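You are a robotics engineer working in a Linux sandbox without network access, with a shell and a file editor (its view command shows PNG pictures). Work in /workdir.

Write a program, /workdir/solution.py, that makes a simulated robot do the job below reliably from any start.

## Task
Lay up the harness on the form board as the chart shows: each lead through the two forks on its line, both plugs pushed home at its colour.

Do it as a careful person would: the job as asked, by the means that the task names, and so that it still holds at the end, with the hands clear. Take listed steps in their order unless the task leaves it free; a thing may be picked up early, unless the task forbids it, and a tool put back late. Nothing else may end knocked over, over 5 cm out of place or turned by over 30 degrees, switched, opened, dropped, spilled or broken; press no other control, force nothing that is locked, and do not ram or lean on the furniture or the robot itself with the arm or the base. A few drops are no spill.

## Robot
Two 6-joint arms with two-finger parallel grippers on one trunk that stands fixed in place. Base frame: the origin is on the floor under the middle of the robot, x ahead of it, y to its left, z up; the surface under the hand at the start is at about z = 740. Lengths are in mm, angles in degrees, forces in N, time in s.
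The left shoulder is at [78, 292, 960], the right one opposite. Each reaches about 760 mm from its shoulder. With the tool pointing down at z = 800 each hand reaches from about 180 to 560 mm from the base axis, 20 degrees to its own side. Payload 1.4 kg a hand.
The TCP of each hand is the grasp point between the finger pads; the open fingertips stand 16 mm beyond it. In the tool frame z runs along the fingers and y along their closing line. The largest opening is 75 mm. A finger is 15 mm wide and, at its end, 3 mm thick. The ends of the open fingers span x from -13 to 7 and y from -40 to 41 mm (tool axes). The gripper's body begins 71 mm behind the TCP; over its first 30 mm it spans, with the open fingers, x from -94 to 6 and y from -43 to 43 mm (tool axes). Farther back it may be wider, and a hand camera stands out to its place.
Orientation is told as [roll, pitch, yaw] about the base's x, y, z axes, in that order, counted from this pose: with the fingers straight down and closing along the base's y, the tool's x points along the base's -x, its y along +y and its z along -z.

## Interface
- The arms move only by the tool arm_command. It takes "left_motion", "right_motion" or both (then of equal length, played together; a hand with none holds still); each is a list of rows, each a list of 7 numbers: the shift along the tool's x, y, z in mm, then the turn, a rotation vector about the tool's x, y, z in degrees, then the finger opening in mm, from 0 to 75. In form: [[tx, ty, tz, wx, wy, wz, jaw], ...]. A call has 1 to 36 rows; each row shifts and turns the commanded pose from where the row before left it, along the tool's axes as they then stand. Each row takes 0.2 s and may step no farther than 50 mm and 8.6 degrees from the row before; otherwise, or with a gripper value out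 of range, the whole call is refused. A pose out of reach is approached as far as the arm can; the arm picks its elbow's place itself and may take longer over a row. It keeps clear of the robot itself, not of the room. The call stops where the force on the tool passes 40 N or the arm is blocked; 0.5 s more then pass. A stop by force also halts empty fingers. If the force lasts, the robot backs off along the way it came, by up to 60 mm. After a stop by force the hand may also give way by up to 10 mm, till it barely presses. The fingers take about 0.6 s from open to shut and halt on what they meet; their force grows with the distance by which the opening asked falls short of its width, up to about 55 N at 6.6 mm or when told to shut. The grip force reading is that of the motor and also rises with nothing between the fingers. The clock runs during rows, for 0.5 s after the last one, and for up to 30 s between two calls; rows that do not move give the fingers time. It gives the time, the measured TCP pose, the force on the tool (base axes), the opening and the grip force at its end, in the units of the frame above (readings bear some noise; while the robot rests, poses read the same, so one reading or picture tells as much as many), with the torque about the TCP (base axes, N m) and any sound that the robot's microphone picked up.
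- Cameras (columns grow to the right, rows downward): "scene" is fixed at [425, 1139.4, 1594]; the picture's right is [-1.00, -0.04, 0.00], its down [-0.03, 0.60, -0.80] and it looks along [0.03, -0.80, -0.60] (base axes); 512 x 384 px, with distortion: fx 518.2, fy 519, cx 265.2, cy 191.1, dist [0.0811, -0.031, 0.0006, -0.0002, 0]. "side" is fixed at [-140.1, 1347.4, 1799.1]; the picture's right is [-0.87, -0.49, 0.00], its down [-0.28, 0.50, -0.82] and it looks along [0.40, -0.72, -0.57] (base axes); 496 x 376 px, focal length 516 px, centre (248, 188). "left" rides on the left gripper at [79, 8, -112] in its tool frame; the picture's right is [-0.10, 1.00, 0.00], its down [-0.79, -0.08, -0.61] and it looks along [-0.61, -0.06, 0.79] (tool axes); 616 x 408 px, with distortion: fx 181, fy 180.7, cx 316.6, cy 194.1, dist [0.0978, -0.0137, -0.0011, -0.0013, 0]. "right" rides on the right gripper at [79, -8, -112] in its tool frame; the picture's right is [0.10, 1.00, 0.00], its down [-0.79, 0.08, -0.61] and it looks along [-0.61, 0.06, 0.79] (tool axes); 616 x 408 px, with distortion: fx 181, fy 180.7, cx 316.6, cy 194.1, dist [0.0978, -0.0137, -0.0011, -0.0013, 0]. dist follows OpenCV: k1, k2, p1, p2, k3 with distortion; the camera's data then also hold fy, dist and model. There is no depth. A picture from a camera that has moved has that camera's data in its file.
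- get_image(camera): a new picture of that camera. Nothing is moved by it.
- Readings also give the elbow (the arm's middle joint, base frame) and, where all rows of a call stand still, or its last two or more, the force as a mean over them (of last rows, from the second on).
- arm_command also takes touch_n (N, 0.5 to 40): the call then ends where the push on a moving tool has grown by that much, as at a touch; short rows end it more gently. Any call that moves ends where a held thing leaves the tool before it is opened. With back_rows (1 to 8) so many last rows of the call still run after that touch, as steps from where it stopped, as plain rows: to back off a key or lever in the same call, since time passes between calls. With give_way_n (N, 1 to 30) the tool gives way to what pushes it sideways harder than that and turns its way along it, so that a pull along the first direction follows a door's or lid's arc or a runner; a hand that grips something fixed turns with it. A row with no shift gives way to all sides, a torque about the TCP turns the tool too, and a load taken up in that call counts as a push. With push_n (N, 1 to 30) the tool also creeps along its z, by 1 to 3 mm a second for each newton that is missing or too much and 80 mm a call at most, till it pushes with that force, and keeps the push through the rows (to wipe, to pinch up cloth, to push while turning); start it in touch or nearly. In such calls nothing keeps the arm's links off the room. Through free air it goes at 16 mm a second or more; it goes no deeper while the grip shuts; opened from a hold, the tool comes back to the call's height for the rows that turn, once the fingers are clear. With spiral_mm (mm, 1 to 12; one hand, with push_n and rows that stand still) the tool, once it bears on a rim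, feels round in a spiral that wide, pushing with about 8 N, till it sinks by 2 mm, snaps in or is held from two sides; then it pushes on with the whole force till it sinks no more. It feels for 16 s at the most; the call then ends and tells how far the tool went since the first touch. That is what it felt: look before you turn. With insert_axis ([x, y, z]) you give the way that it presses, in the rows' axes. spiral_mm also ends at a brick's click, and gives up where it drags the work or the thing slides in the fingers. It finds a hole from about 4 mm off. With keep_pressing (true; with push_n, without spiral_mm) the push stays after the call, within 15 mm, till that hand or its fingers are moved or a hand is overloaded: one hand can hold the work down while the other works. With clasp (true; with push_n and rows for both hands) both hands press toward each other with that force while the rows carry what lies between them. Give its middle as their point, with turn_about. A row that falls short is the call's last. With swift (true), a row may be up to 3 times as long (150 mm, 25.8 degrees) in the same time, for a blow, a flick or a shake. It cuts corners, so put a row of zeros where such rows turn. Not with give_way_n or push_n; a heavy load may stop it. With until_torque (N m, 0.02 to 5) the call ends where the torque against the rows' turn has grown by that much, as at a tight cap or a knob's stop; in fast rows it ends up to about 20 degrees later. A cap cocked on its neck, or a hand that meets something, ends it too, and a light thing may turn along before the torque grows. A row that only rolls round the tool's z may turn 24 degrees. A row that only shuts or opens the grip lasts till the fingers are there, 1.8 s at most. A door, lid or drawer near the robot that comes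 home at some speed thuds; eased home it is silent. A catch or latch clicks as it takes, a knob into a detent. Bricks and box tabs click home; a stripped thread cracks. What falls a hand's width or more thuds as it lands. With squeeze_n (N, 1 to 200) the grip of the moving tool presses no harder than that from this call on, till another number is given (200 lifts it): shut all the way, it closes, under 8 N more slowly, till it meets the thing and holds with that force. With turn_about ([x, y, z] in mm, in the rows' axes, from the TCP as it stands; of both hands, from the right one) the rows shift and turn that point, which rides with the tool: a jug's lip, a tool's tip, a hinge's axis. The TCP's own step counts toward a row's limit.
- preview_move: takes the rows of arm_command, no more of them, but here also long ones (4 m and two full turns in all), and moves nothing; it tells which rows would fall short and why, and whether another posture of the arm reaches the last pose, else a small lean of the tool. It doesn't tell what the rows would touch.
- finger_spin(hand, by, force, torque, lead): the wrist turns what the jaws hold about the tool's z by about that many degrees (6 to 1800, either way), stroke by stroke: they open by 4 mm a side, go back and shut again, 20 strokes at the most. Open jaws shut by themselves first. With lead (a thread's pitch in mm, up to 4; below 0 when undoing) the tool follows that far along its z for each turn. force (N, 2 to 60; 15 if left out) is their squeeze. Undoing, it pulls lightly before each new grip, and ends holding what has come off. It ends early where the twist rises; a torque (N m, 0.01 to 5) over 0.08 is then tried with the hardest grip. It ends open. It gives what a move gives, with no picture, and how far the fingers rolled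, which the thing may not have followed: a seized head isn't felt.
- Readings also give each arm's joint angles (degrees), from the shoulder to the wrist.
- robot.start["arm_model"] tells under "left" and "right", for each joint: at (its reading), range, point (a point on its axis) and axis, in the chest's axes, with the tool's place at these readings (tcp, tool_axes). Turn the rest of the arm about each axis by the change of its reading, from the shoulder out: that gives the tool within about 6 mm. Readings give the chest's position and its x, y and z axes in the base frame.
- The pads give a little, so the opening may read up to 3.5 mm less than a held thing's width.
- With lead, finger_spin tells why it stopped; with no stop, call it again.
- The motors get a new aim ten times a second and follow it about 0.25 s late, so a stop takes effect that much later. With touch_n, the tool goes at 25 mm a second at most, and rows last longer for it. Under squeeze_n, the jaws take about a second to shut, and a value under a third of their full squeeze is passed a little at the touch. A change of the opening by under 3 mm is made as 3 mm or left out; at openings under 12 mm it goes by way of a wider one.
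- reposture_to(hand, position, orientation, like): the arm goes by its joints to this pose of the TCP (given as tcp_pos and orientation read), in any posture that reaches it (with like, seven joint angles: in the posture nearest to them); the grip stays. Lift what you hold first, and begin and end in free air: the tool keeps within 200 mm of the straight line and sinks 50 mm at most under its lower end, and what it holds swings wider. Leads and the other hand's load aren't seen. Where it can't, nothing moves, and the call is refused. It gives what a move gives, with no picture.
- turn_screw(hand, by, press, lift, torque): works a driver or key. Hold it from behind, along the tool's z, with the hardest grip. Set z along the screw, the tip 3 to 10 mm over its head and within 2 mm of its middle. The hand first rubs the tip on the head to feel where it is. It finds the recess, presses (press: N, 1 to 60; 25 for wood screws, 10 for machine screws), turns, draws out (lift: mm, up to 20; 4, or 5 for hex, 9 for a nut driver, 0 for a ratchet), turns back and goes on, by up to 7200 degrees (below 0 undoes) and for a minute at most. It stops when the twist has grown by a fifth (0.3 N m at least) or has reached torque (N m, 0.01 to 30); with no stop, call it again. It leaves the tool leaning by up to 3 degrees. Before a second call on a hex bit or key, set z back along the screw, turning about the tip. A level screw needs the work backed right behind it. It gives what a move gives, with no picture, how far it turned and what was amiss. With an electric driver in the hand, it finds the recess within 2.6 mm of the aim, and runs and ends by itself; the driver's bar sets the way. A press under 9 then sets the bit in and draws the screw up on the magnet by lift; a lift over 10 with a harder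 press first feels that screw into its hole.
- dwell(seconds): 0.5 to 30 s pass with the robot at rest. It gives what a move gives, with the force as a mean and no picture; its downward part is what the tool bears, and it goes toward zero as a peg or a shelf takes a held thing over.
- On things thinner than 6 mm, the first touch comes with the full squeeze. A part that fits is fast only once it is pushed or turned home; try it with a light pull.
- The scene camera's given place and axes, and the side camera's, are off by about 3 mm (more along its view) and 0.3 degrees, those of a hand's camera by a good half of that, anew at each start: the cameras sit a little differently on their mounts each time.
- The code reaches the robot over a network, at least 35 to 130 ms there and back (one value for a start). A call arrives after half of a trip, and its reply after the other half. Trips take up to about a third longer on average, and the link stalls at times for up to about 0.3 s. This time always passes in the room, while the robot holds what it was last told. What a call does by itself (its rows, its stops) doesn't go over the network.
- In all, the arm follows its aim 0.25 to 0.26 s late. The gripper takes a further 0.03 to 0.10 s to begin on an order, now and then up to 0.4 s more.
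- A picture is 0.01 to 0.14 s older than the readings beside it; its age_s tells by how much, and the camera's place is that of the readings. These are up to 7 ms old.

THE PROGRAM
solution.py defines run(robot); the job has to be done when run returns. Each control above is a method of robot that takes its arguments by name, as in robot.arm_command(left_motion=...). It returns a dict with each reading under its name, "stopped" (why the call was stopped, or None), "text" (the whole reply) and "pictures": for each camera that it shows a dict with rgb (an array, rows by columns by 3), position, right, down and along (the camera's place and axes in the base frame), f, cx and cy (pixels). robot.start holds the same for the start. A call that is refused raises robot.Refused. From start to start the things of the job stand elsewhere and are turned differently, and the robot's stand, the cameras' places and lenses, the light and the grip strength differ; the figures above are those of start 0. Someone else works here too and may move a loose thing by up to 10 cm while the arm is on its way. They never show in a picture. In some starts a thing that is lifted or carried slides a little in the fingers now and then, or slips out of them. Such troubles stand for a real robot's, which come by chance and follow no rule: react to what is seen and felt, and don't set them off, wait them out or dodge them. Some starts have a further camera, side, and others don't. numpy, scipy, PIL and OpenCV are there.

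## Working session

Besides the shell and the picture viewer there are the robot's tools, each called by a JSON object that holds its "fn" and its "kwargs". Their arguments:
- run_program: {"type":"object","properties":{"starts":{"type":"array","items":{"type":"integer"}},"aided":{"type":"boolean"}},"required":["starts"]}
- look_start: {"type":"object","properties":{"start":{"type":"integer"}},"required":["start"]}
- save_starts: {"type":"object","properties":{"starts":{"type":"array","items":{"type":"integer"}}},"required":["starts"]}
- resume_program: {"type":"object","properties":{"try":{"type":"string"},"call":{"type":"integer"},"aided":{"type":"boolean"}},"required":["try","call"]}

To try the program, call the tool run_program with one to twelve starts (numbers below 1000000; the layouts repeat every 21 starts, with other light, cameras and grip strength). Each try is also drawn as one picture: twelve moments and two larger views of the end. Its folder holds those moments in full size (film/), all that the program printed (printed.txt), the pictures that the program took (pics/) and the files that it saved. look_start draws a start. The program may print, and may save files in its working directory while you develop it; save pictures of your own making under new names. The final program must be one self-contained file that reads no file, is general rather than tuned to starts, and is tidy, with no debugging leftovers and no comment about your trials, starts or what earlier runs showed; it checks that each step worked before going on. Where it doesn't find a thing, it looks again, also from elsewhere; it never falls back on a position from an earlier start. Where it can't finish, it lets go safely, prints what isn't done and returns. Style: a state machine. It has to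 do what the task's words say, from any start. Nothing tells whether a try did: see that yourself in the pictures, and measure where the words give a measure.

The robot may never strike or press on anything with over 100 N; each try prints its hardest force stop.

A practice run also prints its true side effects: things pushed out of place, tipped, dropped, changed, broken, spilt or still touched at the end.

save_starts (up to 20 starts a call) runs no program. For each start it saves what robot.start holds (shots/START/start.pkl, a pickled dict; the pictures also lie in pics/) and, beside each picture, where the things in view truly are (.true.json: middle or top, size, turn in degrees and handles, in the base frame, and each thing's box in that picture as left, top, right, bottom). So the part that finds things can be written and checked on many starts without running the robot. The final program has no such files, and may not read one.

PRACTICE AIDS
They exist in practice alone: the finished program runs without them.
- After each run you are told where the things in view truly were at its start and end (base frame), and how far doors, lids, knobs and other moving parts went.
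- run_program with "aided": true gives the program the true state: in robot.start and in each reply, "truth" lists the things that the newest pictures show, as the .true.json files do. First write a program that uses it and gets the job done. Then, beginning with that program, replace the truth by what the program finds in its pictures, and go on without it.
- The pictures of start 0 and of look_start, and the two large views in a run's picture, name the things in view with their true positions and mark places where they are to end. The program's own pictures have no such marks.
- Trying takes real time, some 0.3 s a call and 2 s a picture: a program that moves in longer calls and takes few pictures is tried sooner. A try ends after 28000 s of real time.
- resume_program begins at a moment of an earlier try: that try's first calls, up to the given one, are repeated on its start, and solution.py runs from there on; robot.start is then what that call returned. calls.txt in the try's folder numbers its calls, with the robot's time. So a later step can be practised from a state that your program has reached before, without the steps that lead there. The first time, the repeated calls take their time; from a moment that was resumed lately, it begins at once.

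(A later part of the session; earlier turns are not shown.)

{"fn": "run_program", "kwargs": {"starts": [0], "aided": true}}

```text
start 0: the program ran to its end; ended at 25 s after 13 calls; force stops 0; side effects: none; picture: runs/028_start0/film.png
truly, at the start (base frame, mm): red lead middle [383.0, 181.0, 743.0]; red plug middle [416.0, 424.0, 747.0], turned -8.0 degrees; red plug middle [350.0, -61.0, 747.0], turned 172.0 degrees; blue lead middle [689.0, -54.0, 743.0]; blue plug middle [744.0, 248.0, 747.0], turned -9.0 degrees; blue plug middle [648.0, -358.0, 747.0], turned 170.0 degrees; yellow lead middle [694.0, 65.0, 743.0]; yellow plug middle [698.0, 355.0, 747.0], turned -10.0 degrees; yellow plug middle [715.0, -224.0, 747.0], turned 167.0 degrees; green lead middle [379.0, -75.0, 743.0]; green plug middle [396.0, 160.0, 747.0], turned -4.0 degrees; green plug middle [361.0, -309.0, 747.0], turned 176.0 degrees
truly, at the end (base frame, mm): red lead middle [383.0, 181.0, 743.0]; red plug middle [416.0, 424.0, 747.0], turned -8.0 degrees; red plug middle [350.0, -61.0, 747.0], turned 172.0 degrees; blue lead middle [689.0, -54.0, 743.0]; blue plug middle [744.0, 248.0, 747.0], turned -9.0 degrees; blue plug middle [648.0, -358.0, 747.0], turned 170.0 degrees; yellow lead middle [694.0, 65.0, 743.0]; yellow plug middle [698.0, 355.0, 747.0], turned -10.0 degrees; yellow plug middle [715.0, -224.0, 747.0], turned 167.0 degrees; green lead middle [379.0, -75.0, 743.0]; green plug middle [396.0, 160.0, 747.0], turned -4.0 degrees; green plug middle [361.0, -309.0, 747.0], turned 176.0 degrees; wire coil middle [890.0, -525.0, 753.0], turned -39.0 degrees; tape roll middle [940.0, -380.0, 749.0], turned -90.0 degrees
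park time 6.8 aim-q [-0.1 -0.4 -0.2 -0.1 -0.3 -0.1] q [  7.3  16.   97.8  66.3  90.  -82.8] w 75.0
far time 11.2 aim-q [ 0.1  0.8 -0.6 -0.4  0.3 -0.5] q [ 15.7  50.3  65.8  44.3  91.8 -84.9] w 17.2
None ['right_elbow: [275.0, -239.9, 1129.0]', 'chest position: [-0.1, 0.1, 960.0]', 'chest axes: [[1.0, 0.0, 0.0], [0.0, 1.0, 0.0], [0.0, 0.0, 1.0]]']
same time 12.0 aim-q [ 0.1  0.1 -0.1  0.1  0.  -0.1] q [ 15.6  50.2  65.8  44.2  91.7 -84.8] w 17.2
still time 13.4 aim-q [ 0.1  0.  -0.1  0.1  0.  -0.1] q [ 15.6  50.3  65.8  44.2  91.7 -84.8] w 17.2
down time 14.6 aim-q [ 0.1  0.9  0.1 -0.3  0.3 -0.4] q [ 15.6  53.   69.9  37.1  91.7 -85.1] w 17.2
None ['right_elbow: [281.9, -237.9, 1119.0]', 'chest position: [-0.1, 0.1, 960.0]', 'chest axes: [[1.0, 0.0, 0.0], [0.0, 1.0, 0.0], [0.0, 0.0, 1.0]]']
up10 time 15.4 aim-q [ 0.1 -0.8 -0.6  0.2 -0.  -0. ] q [ 15.5  52.9  69.7  38.5  91.7 -85.1] w 17.2
still time 16.9 aim-q [-0.  -0.8 -0.6  0.2 -0.  -0. ] q [ 15.6  52.9  69.7  38.5  91.7 -85.1] w 17.2
None ['right_elbow: [154.1, -288.1, 1213.1]', 'chest position: [-0.2, 0.1, 960.0]', 'chest axes: [[1.0, -0.0001, 0.0001], [0.0001, 1.0, 0.0], [-0.0001, 0.0, 1.0]]']
park time 18.1 aim-q [-0.  -0.1  0.5  0.1 -0.2  0.5] q [  7.4  16.5  96.7  66.3  90.2 -83.1] w 17.2
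still time 19.5 aim-q [-0.1 -0.1  0.4  0.  -0.2  0.5] q [  7.5  16.5  96.8  66.4  90.2 -83.1] w 17.2
far time 22.0 aim-q [ 0.2 -0.4  2.3 -2.1  0.4 -0.5] q [ 15.5  51.4  63.   45.9  91.7 -85.1] w 17.2
far2 time 25.0 aim-q [ 0.1  0.4  0.  -0.4 -0.   0.5] q [-23.6  55.9  65.5  18.9  92.8 -86.8] w 17.2
real 16
```

```bash
cd /workdir; for s in 1 18; do grep -A12 'STATE  hoist' runs/027_start$s/trace.txt | cut -c1-170; done; python3 - <<'E'
import pickle,numpy as np
for s,rng,col in((1,(268,286),'blue'),(1,(429,445),'yellow'),(18,(206,219),'blue')):
    L=pickle.load(open(f'/workdir/runs/027_start{s}/log.pkl','rb'))
    for n,(name,kw,r) in enumerate(L,1):
        if rng[0]<=n<=rng[1] and r.get('truth'):
            T=r['truth']; T=T['things'] if isinstance(T,dict) else T
            print(s,n,name[:3],r.get('time'),[(t['name'][-4:],t['centre'],t['yaw'],t.get('tilt')) for t in T if col in t['name']])
E
```

```text
266 STATE  hoist blue
269 hang bB
270 hang bB
271 hold bB (0, 0) 0.62 boot [4.  0.9 8.1] [-20.4   3.6  -0.5] w 6.8 err [ 6.3 -3.1 -6.7] y177 p-1
274 hold bB (16, 16) 0.93 boot [4.3 0.1 8.5] [-19.    0.2  -0.2] w 6.5 err [0.2 0.1 1.5] y1 p-2
275 STATE  locate blue
286 found bA [347.7 185.5 747.5] -140.0
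286 STATE  pick blue
286 plan bA False (91, '55/0')
288 sight bA (22, 22) 0.93  err [0.  2.9 2.2] y0 p1 3.1
288 STATE  pick blue
288 plan bA True (0, '0/0')
291 sight bA (140, 178) 0.96  err [-0.4 -0.5  2.6] y1 p-1 0.7
--
429 STATE  hoist yellow
432 hang yB
433 hang yB
434 hold yB (0, 0) 0.79 boot [ 4.7  0.3 14.2] [-47.6  15.9   7.8] w 5.4 err [ 5.7 -2.  -1.1] y32 p1
437 hold yB (36, 39) 0.89 boot [ 5.5  0.2 14. ] [-47.6  18.1   6.2] w 5.4 err [ 0.8  1.6 -4.8] y19 p-3
441 STATE  locate yellow
445 found yA [375.7 171.1 747.5] 0.0
445 STATE  pick yellow
445 plan yB True (5, '-5/0')
447 sight yB (114, 141) 0.93  err [ 1.7  2.1 -3.8] y-0 p-6 0.4
450 low yB [ 2.1 -0.3 -1.5]
454 shut yB (148, 218) 0.95 boot [ 3.3 -0.1  6.2] [-3.4 -1.1  2. ] w 6.8 err [1.3 0.2 0.3] y-0 p2 [-1.4  1.3  2.3]
454 plan yA True (12, '10/0')
206 STATE  hoist blue
209 hang bB
211 hang bB
212 hold bB (0, 0) 0.45 boot [ 4.3  0.2 10.2] [-20.8  -4.4   1. ] w 6.6 err [-9.1 -5.7  2.4] y-171 p-2
215 hold bB (125, 147) 0.90 boot [ 4.6  0.2 10.4] [-20.5  -3.4  -0.5] w 6.6 err [0.7 0.  1.9] y-2 p2
216 STATE  locate blue
219 found bA [357.5 183.9 747.5] 10.0
219 STATE  pick blue
219 plan bA True (0, '0/0')
221 sight bA (202, 237) 0.98  err [0.2 0.2 0.6] y-1 p-0 0.3
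223 sight bA (171, 200) 1.00  err [-0.2  0.3  1. ] y0 p-1 0.2
226 low bA [ 1.3 -2.2  1.9]
230 shut bA (152, 172) 1.00 boot [2.4 0.  8. ] [-1.7 -2.1 -0.9] w 6.9 err [-1.  -0.8 -1.4] y0 p-2 [-0.7 -2.2  5.7]Traceback (most recent call last):
  File "<stdin>", line 7, in <module>
KeyError: 'yaw'
```

```bash
cd /workdir; cat > dev/tt.py <<'E'
import pickle,sys
d,col,a,b=sys.argv[1],sys.argv[2],int(sys.argv[3]),int(sys.argv[4])
L=pickle.load(open(f'/workdir/runs/{d}/log.pkl','rb')); last=None
for n,(name,kw,r) in enumerate(L,1):
    if a<=n<=b and r.get('truth'):
        T=r['truth']; T=T['things'] if isinstance(T,dict) else T
        o=[(t['name'][-4:],[round(x) for x in t['centre']],t.get('yaw'),t.get('tilt'),t.get('foot_top_z')) for t in T if col in t['name']]
        if o!=last: print(n,name[:3],r.get('time'),str(o).replace("'",''))
        last=o
E
python3 dev/tt.py 027_start1 blue 266 280;  python3 dev/tt.py 027_start1 yellow 429 443; python3 dev/tt.py 027_start18 blue 206 218; ls runs/027_start1/film
```

```text
266 arm 350.5 [(lead, [660, -80, 743], None, None, None), (plug, [657, 227, 747], 1.0, 90, [740.0, 755.0]), (plug, [660, -388, 748], 179.0, 90, [740.0, 756.0])]
268 arm 361.1 [(lead, [602, 44, 1019], None, None, None), (plug, [645, 168, 758], 74.0, 57, [736.0, 780.0]), (plug, [617, -77, 1266], -155.0, 91, [1253.0, 1278.0])]
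269 arm 364.7 [(lead, [559, 203, 1057], None, None, None), (plug, [641, 184, 764], 105.0, 26, [738.0, 790.0]), (plug, [557, 158, 1316], 18.0, 93, [1304.0, 1328.0])]
270 arm 372.1 [(lead, [372, 207, 1184], None, None, None), (plug, [403, 182, 880], 155.0, 9, [854.0, 905.0]), (plug, [403, 179, 1445], 56.0, 90, [1433.0, 1457.0])]
271 get None [(lead, [372, 207, 1184], None, None, None), (plug, [402, 183, 880], 156.0, 9, [854.0, 905.0]), (plug, [403, 179, 1445], 56.0, 90, [1433.0, 1457.0])]
272 arm 380.2 [(lead, [301, 13, 923], None, None, None), (plug, [345, 185, 747], 151.0, 90, [740.0, 755.0]), (plug, [393, -82, 1150], -148.0, 90, [1140.0, 1160.0])]
273 arm 387.4 [(lead, [366, -161, 785], None, None, None), (plug, [356, 137, 747], 2.0, 90, [740.0, 755.0]), (plug, [360, -441, 889], 155.0, 94, [879.0, 900.0])]
275 arm 389.7 [(lead, [357, -128, 745], None, None, None), (plug, [354, 172, 747], 14.0, 90, [740.0, 755.0]), (plug, [375, -419, 769], 180.0, 93, [760.0, 778.0])]
429 get None [(lead, [753, 183, 743], None, None, None), (plug, [807, 475, 747], -13.0, 90, [740.0, 755.0]), (plug, [717, -112, 748], 173.0, 90, [740.0, 756.0])]
431 arm 604.0 [(lead, [607, 163, 1047], None, None, None), (plug, [675, 142, 763], 67.0, 28, [738.0, 787.0]), (plug, [597, 90, 1289], -168.0, 85, [1275.0, 1303.0])]
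432 arm 606.2 [(lead, [513, 245, 1068], None, None, None), (plug, [548, 222, 776], 70.0, 16, [751.0, 801.0]), (plug, [528, 183, 1307], -170.0, 81, [1291.0, 1323.0])]
433 arm 611.9 [(lead, [387, 214, 1182], None, None, None), (plug, [413, 209, 887], 97.0, 8, [861.0, 912.0]), (plug, [403, 162, 1427], -171.0, 79, [1411.0, 1443.0])]
434 get None [(lead, [386, 214, 1182], None, None, None), (plug, [412, 209, 887], 97.0, 8, [861.0, 912.0]), (plug, [403, 162, 1427], -171.0, 79, [1411.0, 1443.0])]
435 arm 620.1 [(lead, [327, -1, 879], None, None, None), (plug, [377, 198, 750], -55.0, 90, [740.0, 760.0]), (plug, [388, -117, 1105], -166.0, 108, [1088.0, 1121.0])]
436 arm 626.7 [(lead, [366, -154, 776], None, None, None), (plug, [377, 136, 747], -2.0, 90, [740.0, 755.0]), (plug, [354, -423, 884], 139.0, 113, [863.0, 904.0])]
438 arm 630.4 [(lead, [359, -126, 748], None, None, None), (plug, [379, 166, 747], 3.0, 90, [740.0, 755.0]), (plug, [373, -408, 791], 179.0, 95, [780.0, 801.0])]
439 arm 632.2 [(lead, [357, -117, 744], None, None, None), (plug, [380, 174, 747], 3.0, 90, [740.0, 755.0]), (plug, [379, -400, 764], 178.0, 92, [755.0, 774.0])]
440 arm 633.8 [(lead, [357, -118, 743], None, None, None), (plug, [380, 174, 747], 3.0, 90, [740.0, 755.0]), (plug, [378, -404, 748], -180.0, 87, [739.0, 757.0])]
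441 arm 635.5 [(lead, [357, -118, 743], None, None, None), (plug, [380, 174, 747], 3.0, 90, [740.0, 755.0]), (plug, [378, -404, 748], -179.0, 87, [739.0, 757.0])]
206 get None [(lead, [651, -310, 743], None, None, None), (plug, [652, -3, 747], 4.0, 90, [740.0, 755.0]), (plug, [636, -617, 748], 172.0, 90, [740.0, 755.0])]
208 arm 289.3 [(lead, [658, -225, 995], None, None, None), (plug, [653, -76, 752], 3.0, 68, [736.0, 768.0]), (plug, [648, -355, 1237], 177.0, 87, [1223.0, 1250.0])]
209 arm 293.7 [(lead, [634, 18, 1068], None, None, None), (plug, [646, -24, 765], 126.0, 11, [739.0, 790.0]), (plug, [658, -19, 1330], 12.0, 94, [1317.0, 1342.0])]
210 arm 301.6 [(lead, [435, 157, 1178], None, None, None), (plug, [477, 116, 878], 157.0, 13, [852.0, 903.0]), (plug, [456, 138, 1441], 45.0, 94, [1428.0, 1454.0])]
211 arm 303.6 [(lead, [384, 205, 1172], None, None, None), (plug, [420, 170, 869], 163.0, 11, [844.0, 895.0]), (plug, [414, 189, 1436], 51.0, 94, [1422.0, 1449.0])]
212 get None [(lead, [383, 206, 1172], None, None, None), (plug, [417, 173, 869], 163.0, 10, [843.0, 895.0]), (plug, [414, 189, 1436], 51.0, 94, [1422.0, 1449.0])]
213 arm 311.7 [(lead, [308, 1, 907], None, None, None), (plug, [348, 195, 747], 153.0, 90, [740.0, 755.0]), (plug, [403, -112, 1120], -150.0, 85, [1108.0, 1132.0])]
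214 arm 319.1 [(lead, [380, -152, 779], None, None, None), (plug, [360, 148, 747], 4.0, 90, [740.0, 755.0]), (plug, [382, -439, 858], 158.0, 83, [846.0, 871.0])]
216 arm 321.8 [(lead, [368, -114, 743], None, None, None), (plug, [356, 187, 747], 14.0, 90, [740.0, 755.0]), (plug, [393, -409, 749], 179.0, 87, [739.0, 758.0])]
00_0s.png
01_32s.png
02_80s.png
03_123s.png
04_166s.png
05_266s.png
06_365s.png
07_490s.png
08_554s.png
09_627s.png
10_744s.png
11_816s.png
```

View /workdir/runs/027_start5/film.png

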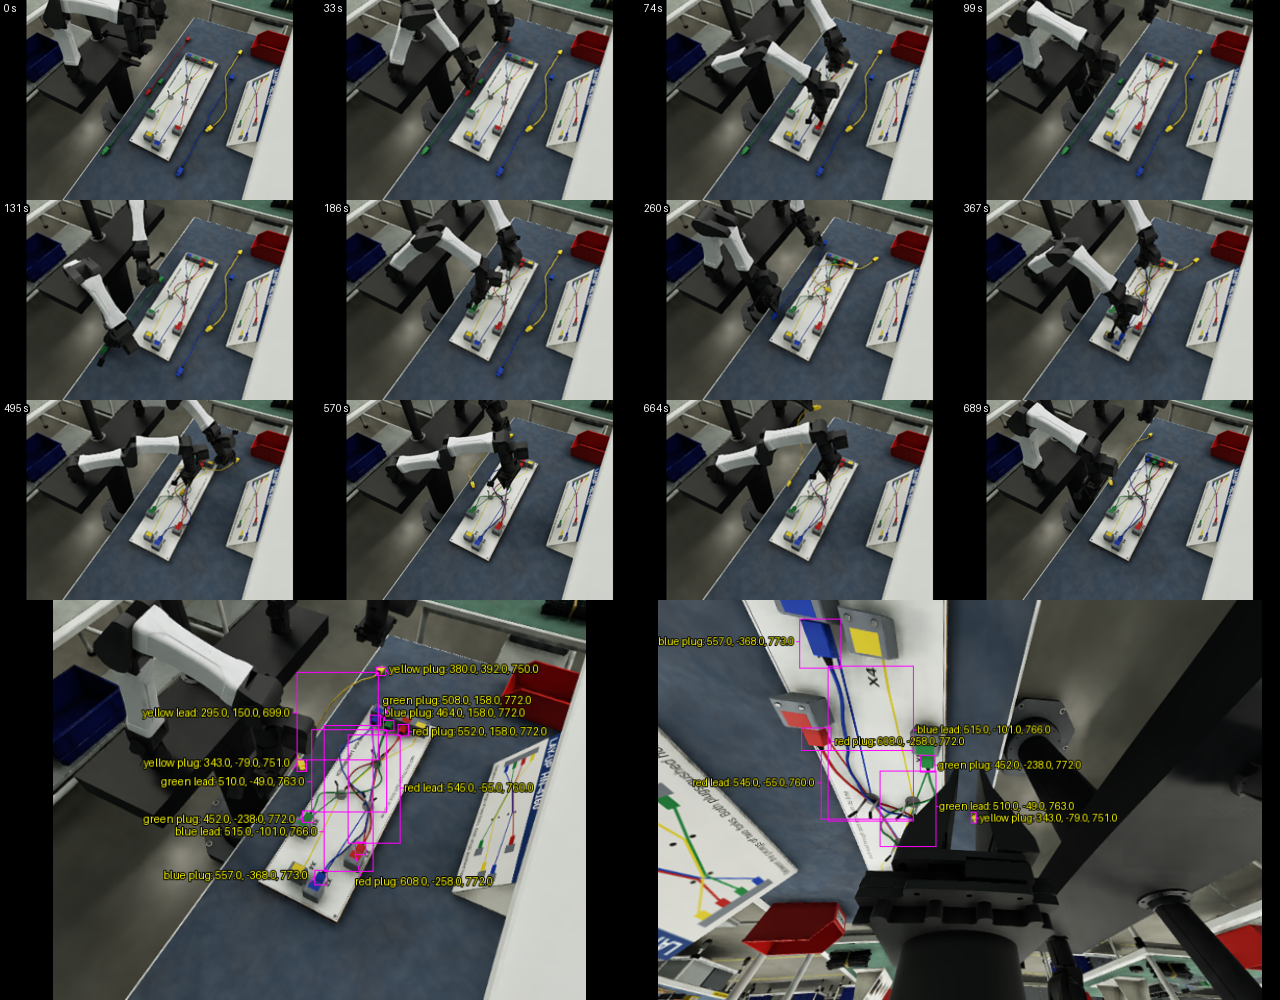

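```bash
cd /workdir; ls; ls src dev; wc -l src/*; cat dev/mk.sh; cat dev/main.py; cat dev/trace.py
```

```text
__pycache__
dev
pics
runs
shots
solution.py
src
start0
tmp
dev:
an1.py
an2.py
avg.py
ba.py
ba2.py
bench.py
catch.py
cmd.py
common.py
cross.py
e10.py
e11.py
e12.py
e13.py
e14.py
e2.py
e20.py
e21.py
e22.py
e23.py
e3.py
e4.py
e5.py
e6.py
e7.py
e8.py
e9.py
exp.py
fk.py
grips.py
head.py
ins.py
ins2.py
jl.py
jq.py
kin.py
kin0.py
lib.py
main.py
mk.sh
mont.py
moved.py
ov.py
pk.py
plugdim.py
pov.py
pre.py
press.py
prof.py
ray.py
refit.py
refit2.py
resid.py
sh.py
shots
show.py
stops.py
tfind.py
tr.py
trace.py
tt.py
util.py
vp.py

src:
a_geom.py
b_board.py
c_view.py
d_arm.py
e_plan.py
f_find.py
g_end.py
h_job.py
  130 src/a_geom.py
   56 src/b_board.py
  272 src/c_view.py
  278 src/d_arm.py
  110 src/e_plan.py
  124 src/f_find.py
  239 src/g_end.py
  269 src/h_job.py
 1478 total
#!/bin/bash
cd /workdir; cat src/[a-z]*.py dev/trace.py "$@" > solution.py; python3 -m py_compile solution.py


def run(robot):
    robot=Spy(robot); job=Job(robot)
    try:
        job.run()
        robot.get_image(camera='scene')
        if robot.truth:
            out=''
            for col in COLOURS:
                for i,S in enumerate(socket_poses(col)):
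                    S=pose([530,50*round(job.rig.board[1,3]/50),752])@S; t=robot.plug(col,S[:3,3])
                    out+=f" {col[0]}{'AB'[i]} "+('?' if not t else f"{apply(inv(S),t['centre'])[1]-2:.0f}")
            note(out)
        note(' '.join(l.split(' ',2)[2].replace(', ',',') for l in robot.lines if ' fork ' in l))
        note('calls',robot.n,'time',round(job.rig.arms[0].time),'states',sum('STATE' in l for l in robot.lines))
    finally: robot.dump()
import pickle,time
np.set_printoptions(precision=1,suppress=True,linewidth=200)
SPY=None
VAR={}
class Spy:
    def __init__(s,robot):
        global SPY; SPY=s
        s.robot=robot; s.start=robot.start; s.Refused=robot.Refused; s.log=[]; s.truth=robot.start.get('truth'); s.n=0; s.t0=time.time(); s.ev=[]; s.lines=[]
    def __getattr__(s,name):
        f=getattr(s.robot,name)
        def g(**kw):
            r=f(**kw); s.n+=1
            if r.get('truth'): s.truth=r['truth']
            s.log.append((name,kw,{k:v for k,v in r.items() if k!='pictures'}))
            if name!='get_image' and name!='preview_move':
                ex=[l for l in r['text'].split('\n') if l.split(':')[0] not in r and 'joints allow' not in l]
                ex+=[f'{k}: {v}' for k,v in r.items() if 'reach' in k]
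                if r['stopped'] or ex or r.get('heard') not in (None,'snap'): say('   #',s.n,r['stopped'],[x[:150] for x in ex],r.get('heard'))
            return r
        return g
    def dump(s): open('trace.txt','w').write('\n'.join(s.lines)+'\n'); pickle.dump(s.log,open('log.pkl','wb')); pickle.dump(s.ev,open('ev.pkl','wb')); print('real',round(time.time()-s.t0))
    def plug(s,col,near):
        if not s.truth: return None
        T=s.truth['things'] if isinstance(s.truth,dict) else s.truth
        T=[t for t in T if t['name']==col+' plug']
        return min(T,key=lambda t:norm(np.array(t['centre'])-near)) if T else None
def tplug(t):
    R=turn(t['yaw']*Z); return pose(np.array(t['centre'])+[0,0,.5]-2*R[:,1],R)
R0=np.array([[0,1,0],[1,0,0],[0,0,-1.]])
def rt(G): return f"{np.degrees(np.arctan2(G[0,2],-G[2,2])):.0f}/{np.degrees(np.arcsin(G[1,2])):.0f}"
def trace(tag,e,*a):
    name=e.colour[0]+'AB'[e.index] if hasattr(e,'index') else ''
    if tag=='settle': SPY.lines.append(f'{SPY.n} ~ {a[0]}'); return
    if a and isinstance(a[0],View):
        v,p,s=a[:3]; t=SPY.plug(e.colour,p[:3,3]); H=inv(v.tool)@p
        SPY.ev.append((SPY.n,tag,e.colour,e.index,v.camera,v.tool,p,s,t,e.rig.board))
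        d=''
        off=e.rig.board[:3,3]-[530,50*round(e.rig.board[1,3]/50),752]; TB=pose(e.rig.board[:3,3]-off); p=TB@inv(e.rig.board)@p
        if t: d=f"err {apply(p,[0,2,0])-t['centre']} y{(np.degrees(np.arctan2(-p[0,1],p[1,1]))-t['yaw']+180)%360-180:.0f} p{180-np.degrees(np.arccos(p[2,1]))-t['tilt']:.0f}"
        if t and tag=='nose':
            ax=turn(t['yaw']*Z)@turn((t['tilt']-90)*X)@Y; d+=f" TRUE {apply(inv(TB@inv(e.rig.board)@e.socket),t['centre']+24*ax)-14*Y} p{t['tilt']-90}"
        h=f"boot {apply(H,BOOT)} {turn_of(H[:3,:3]@R0)} w {e.arm.width}" if tag in('shut','hold') else ''
        say(SPY.n,tag,name,v.counts,f'{s:.2f}',h,d,*[round(float(x),1) if isinstance(x,float) else x for x in a[3:]])
    else: say(SPY.n,tag,name,*a)
def say(*a): SPY.lines.append(' '.join(map(str,a)))
def note(*a): say(*a); print(*a)
```

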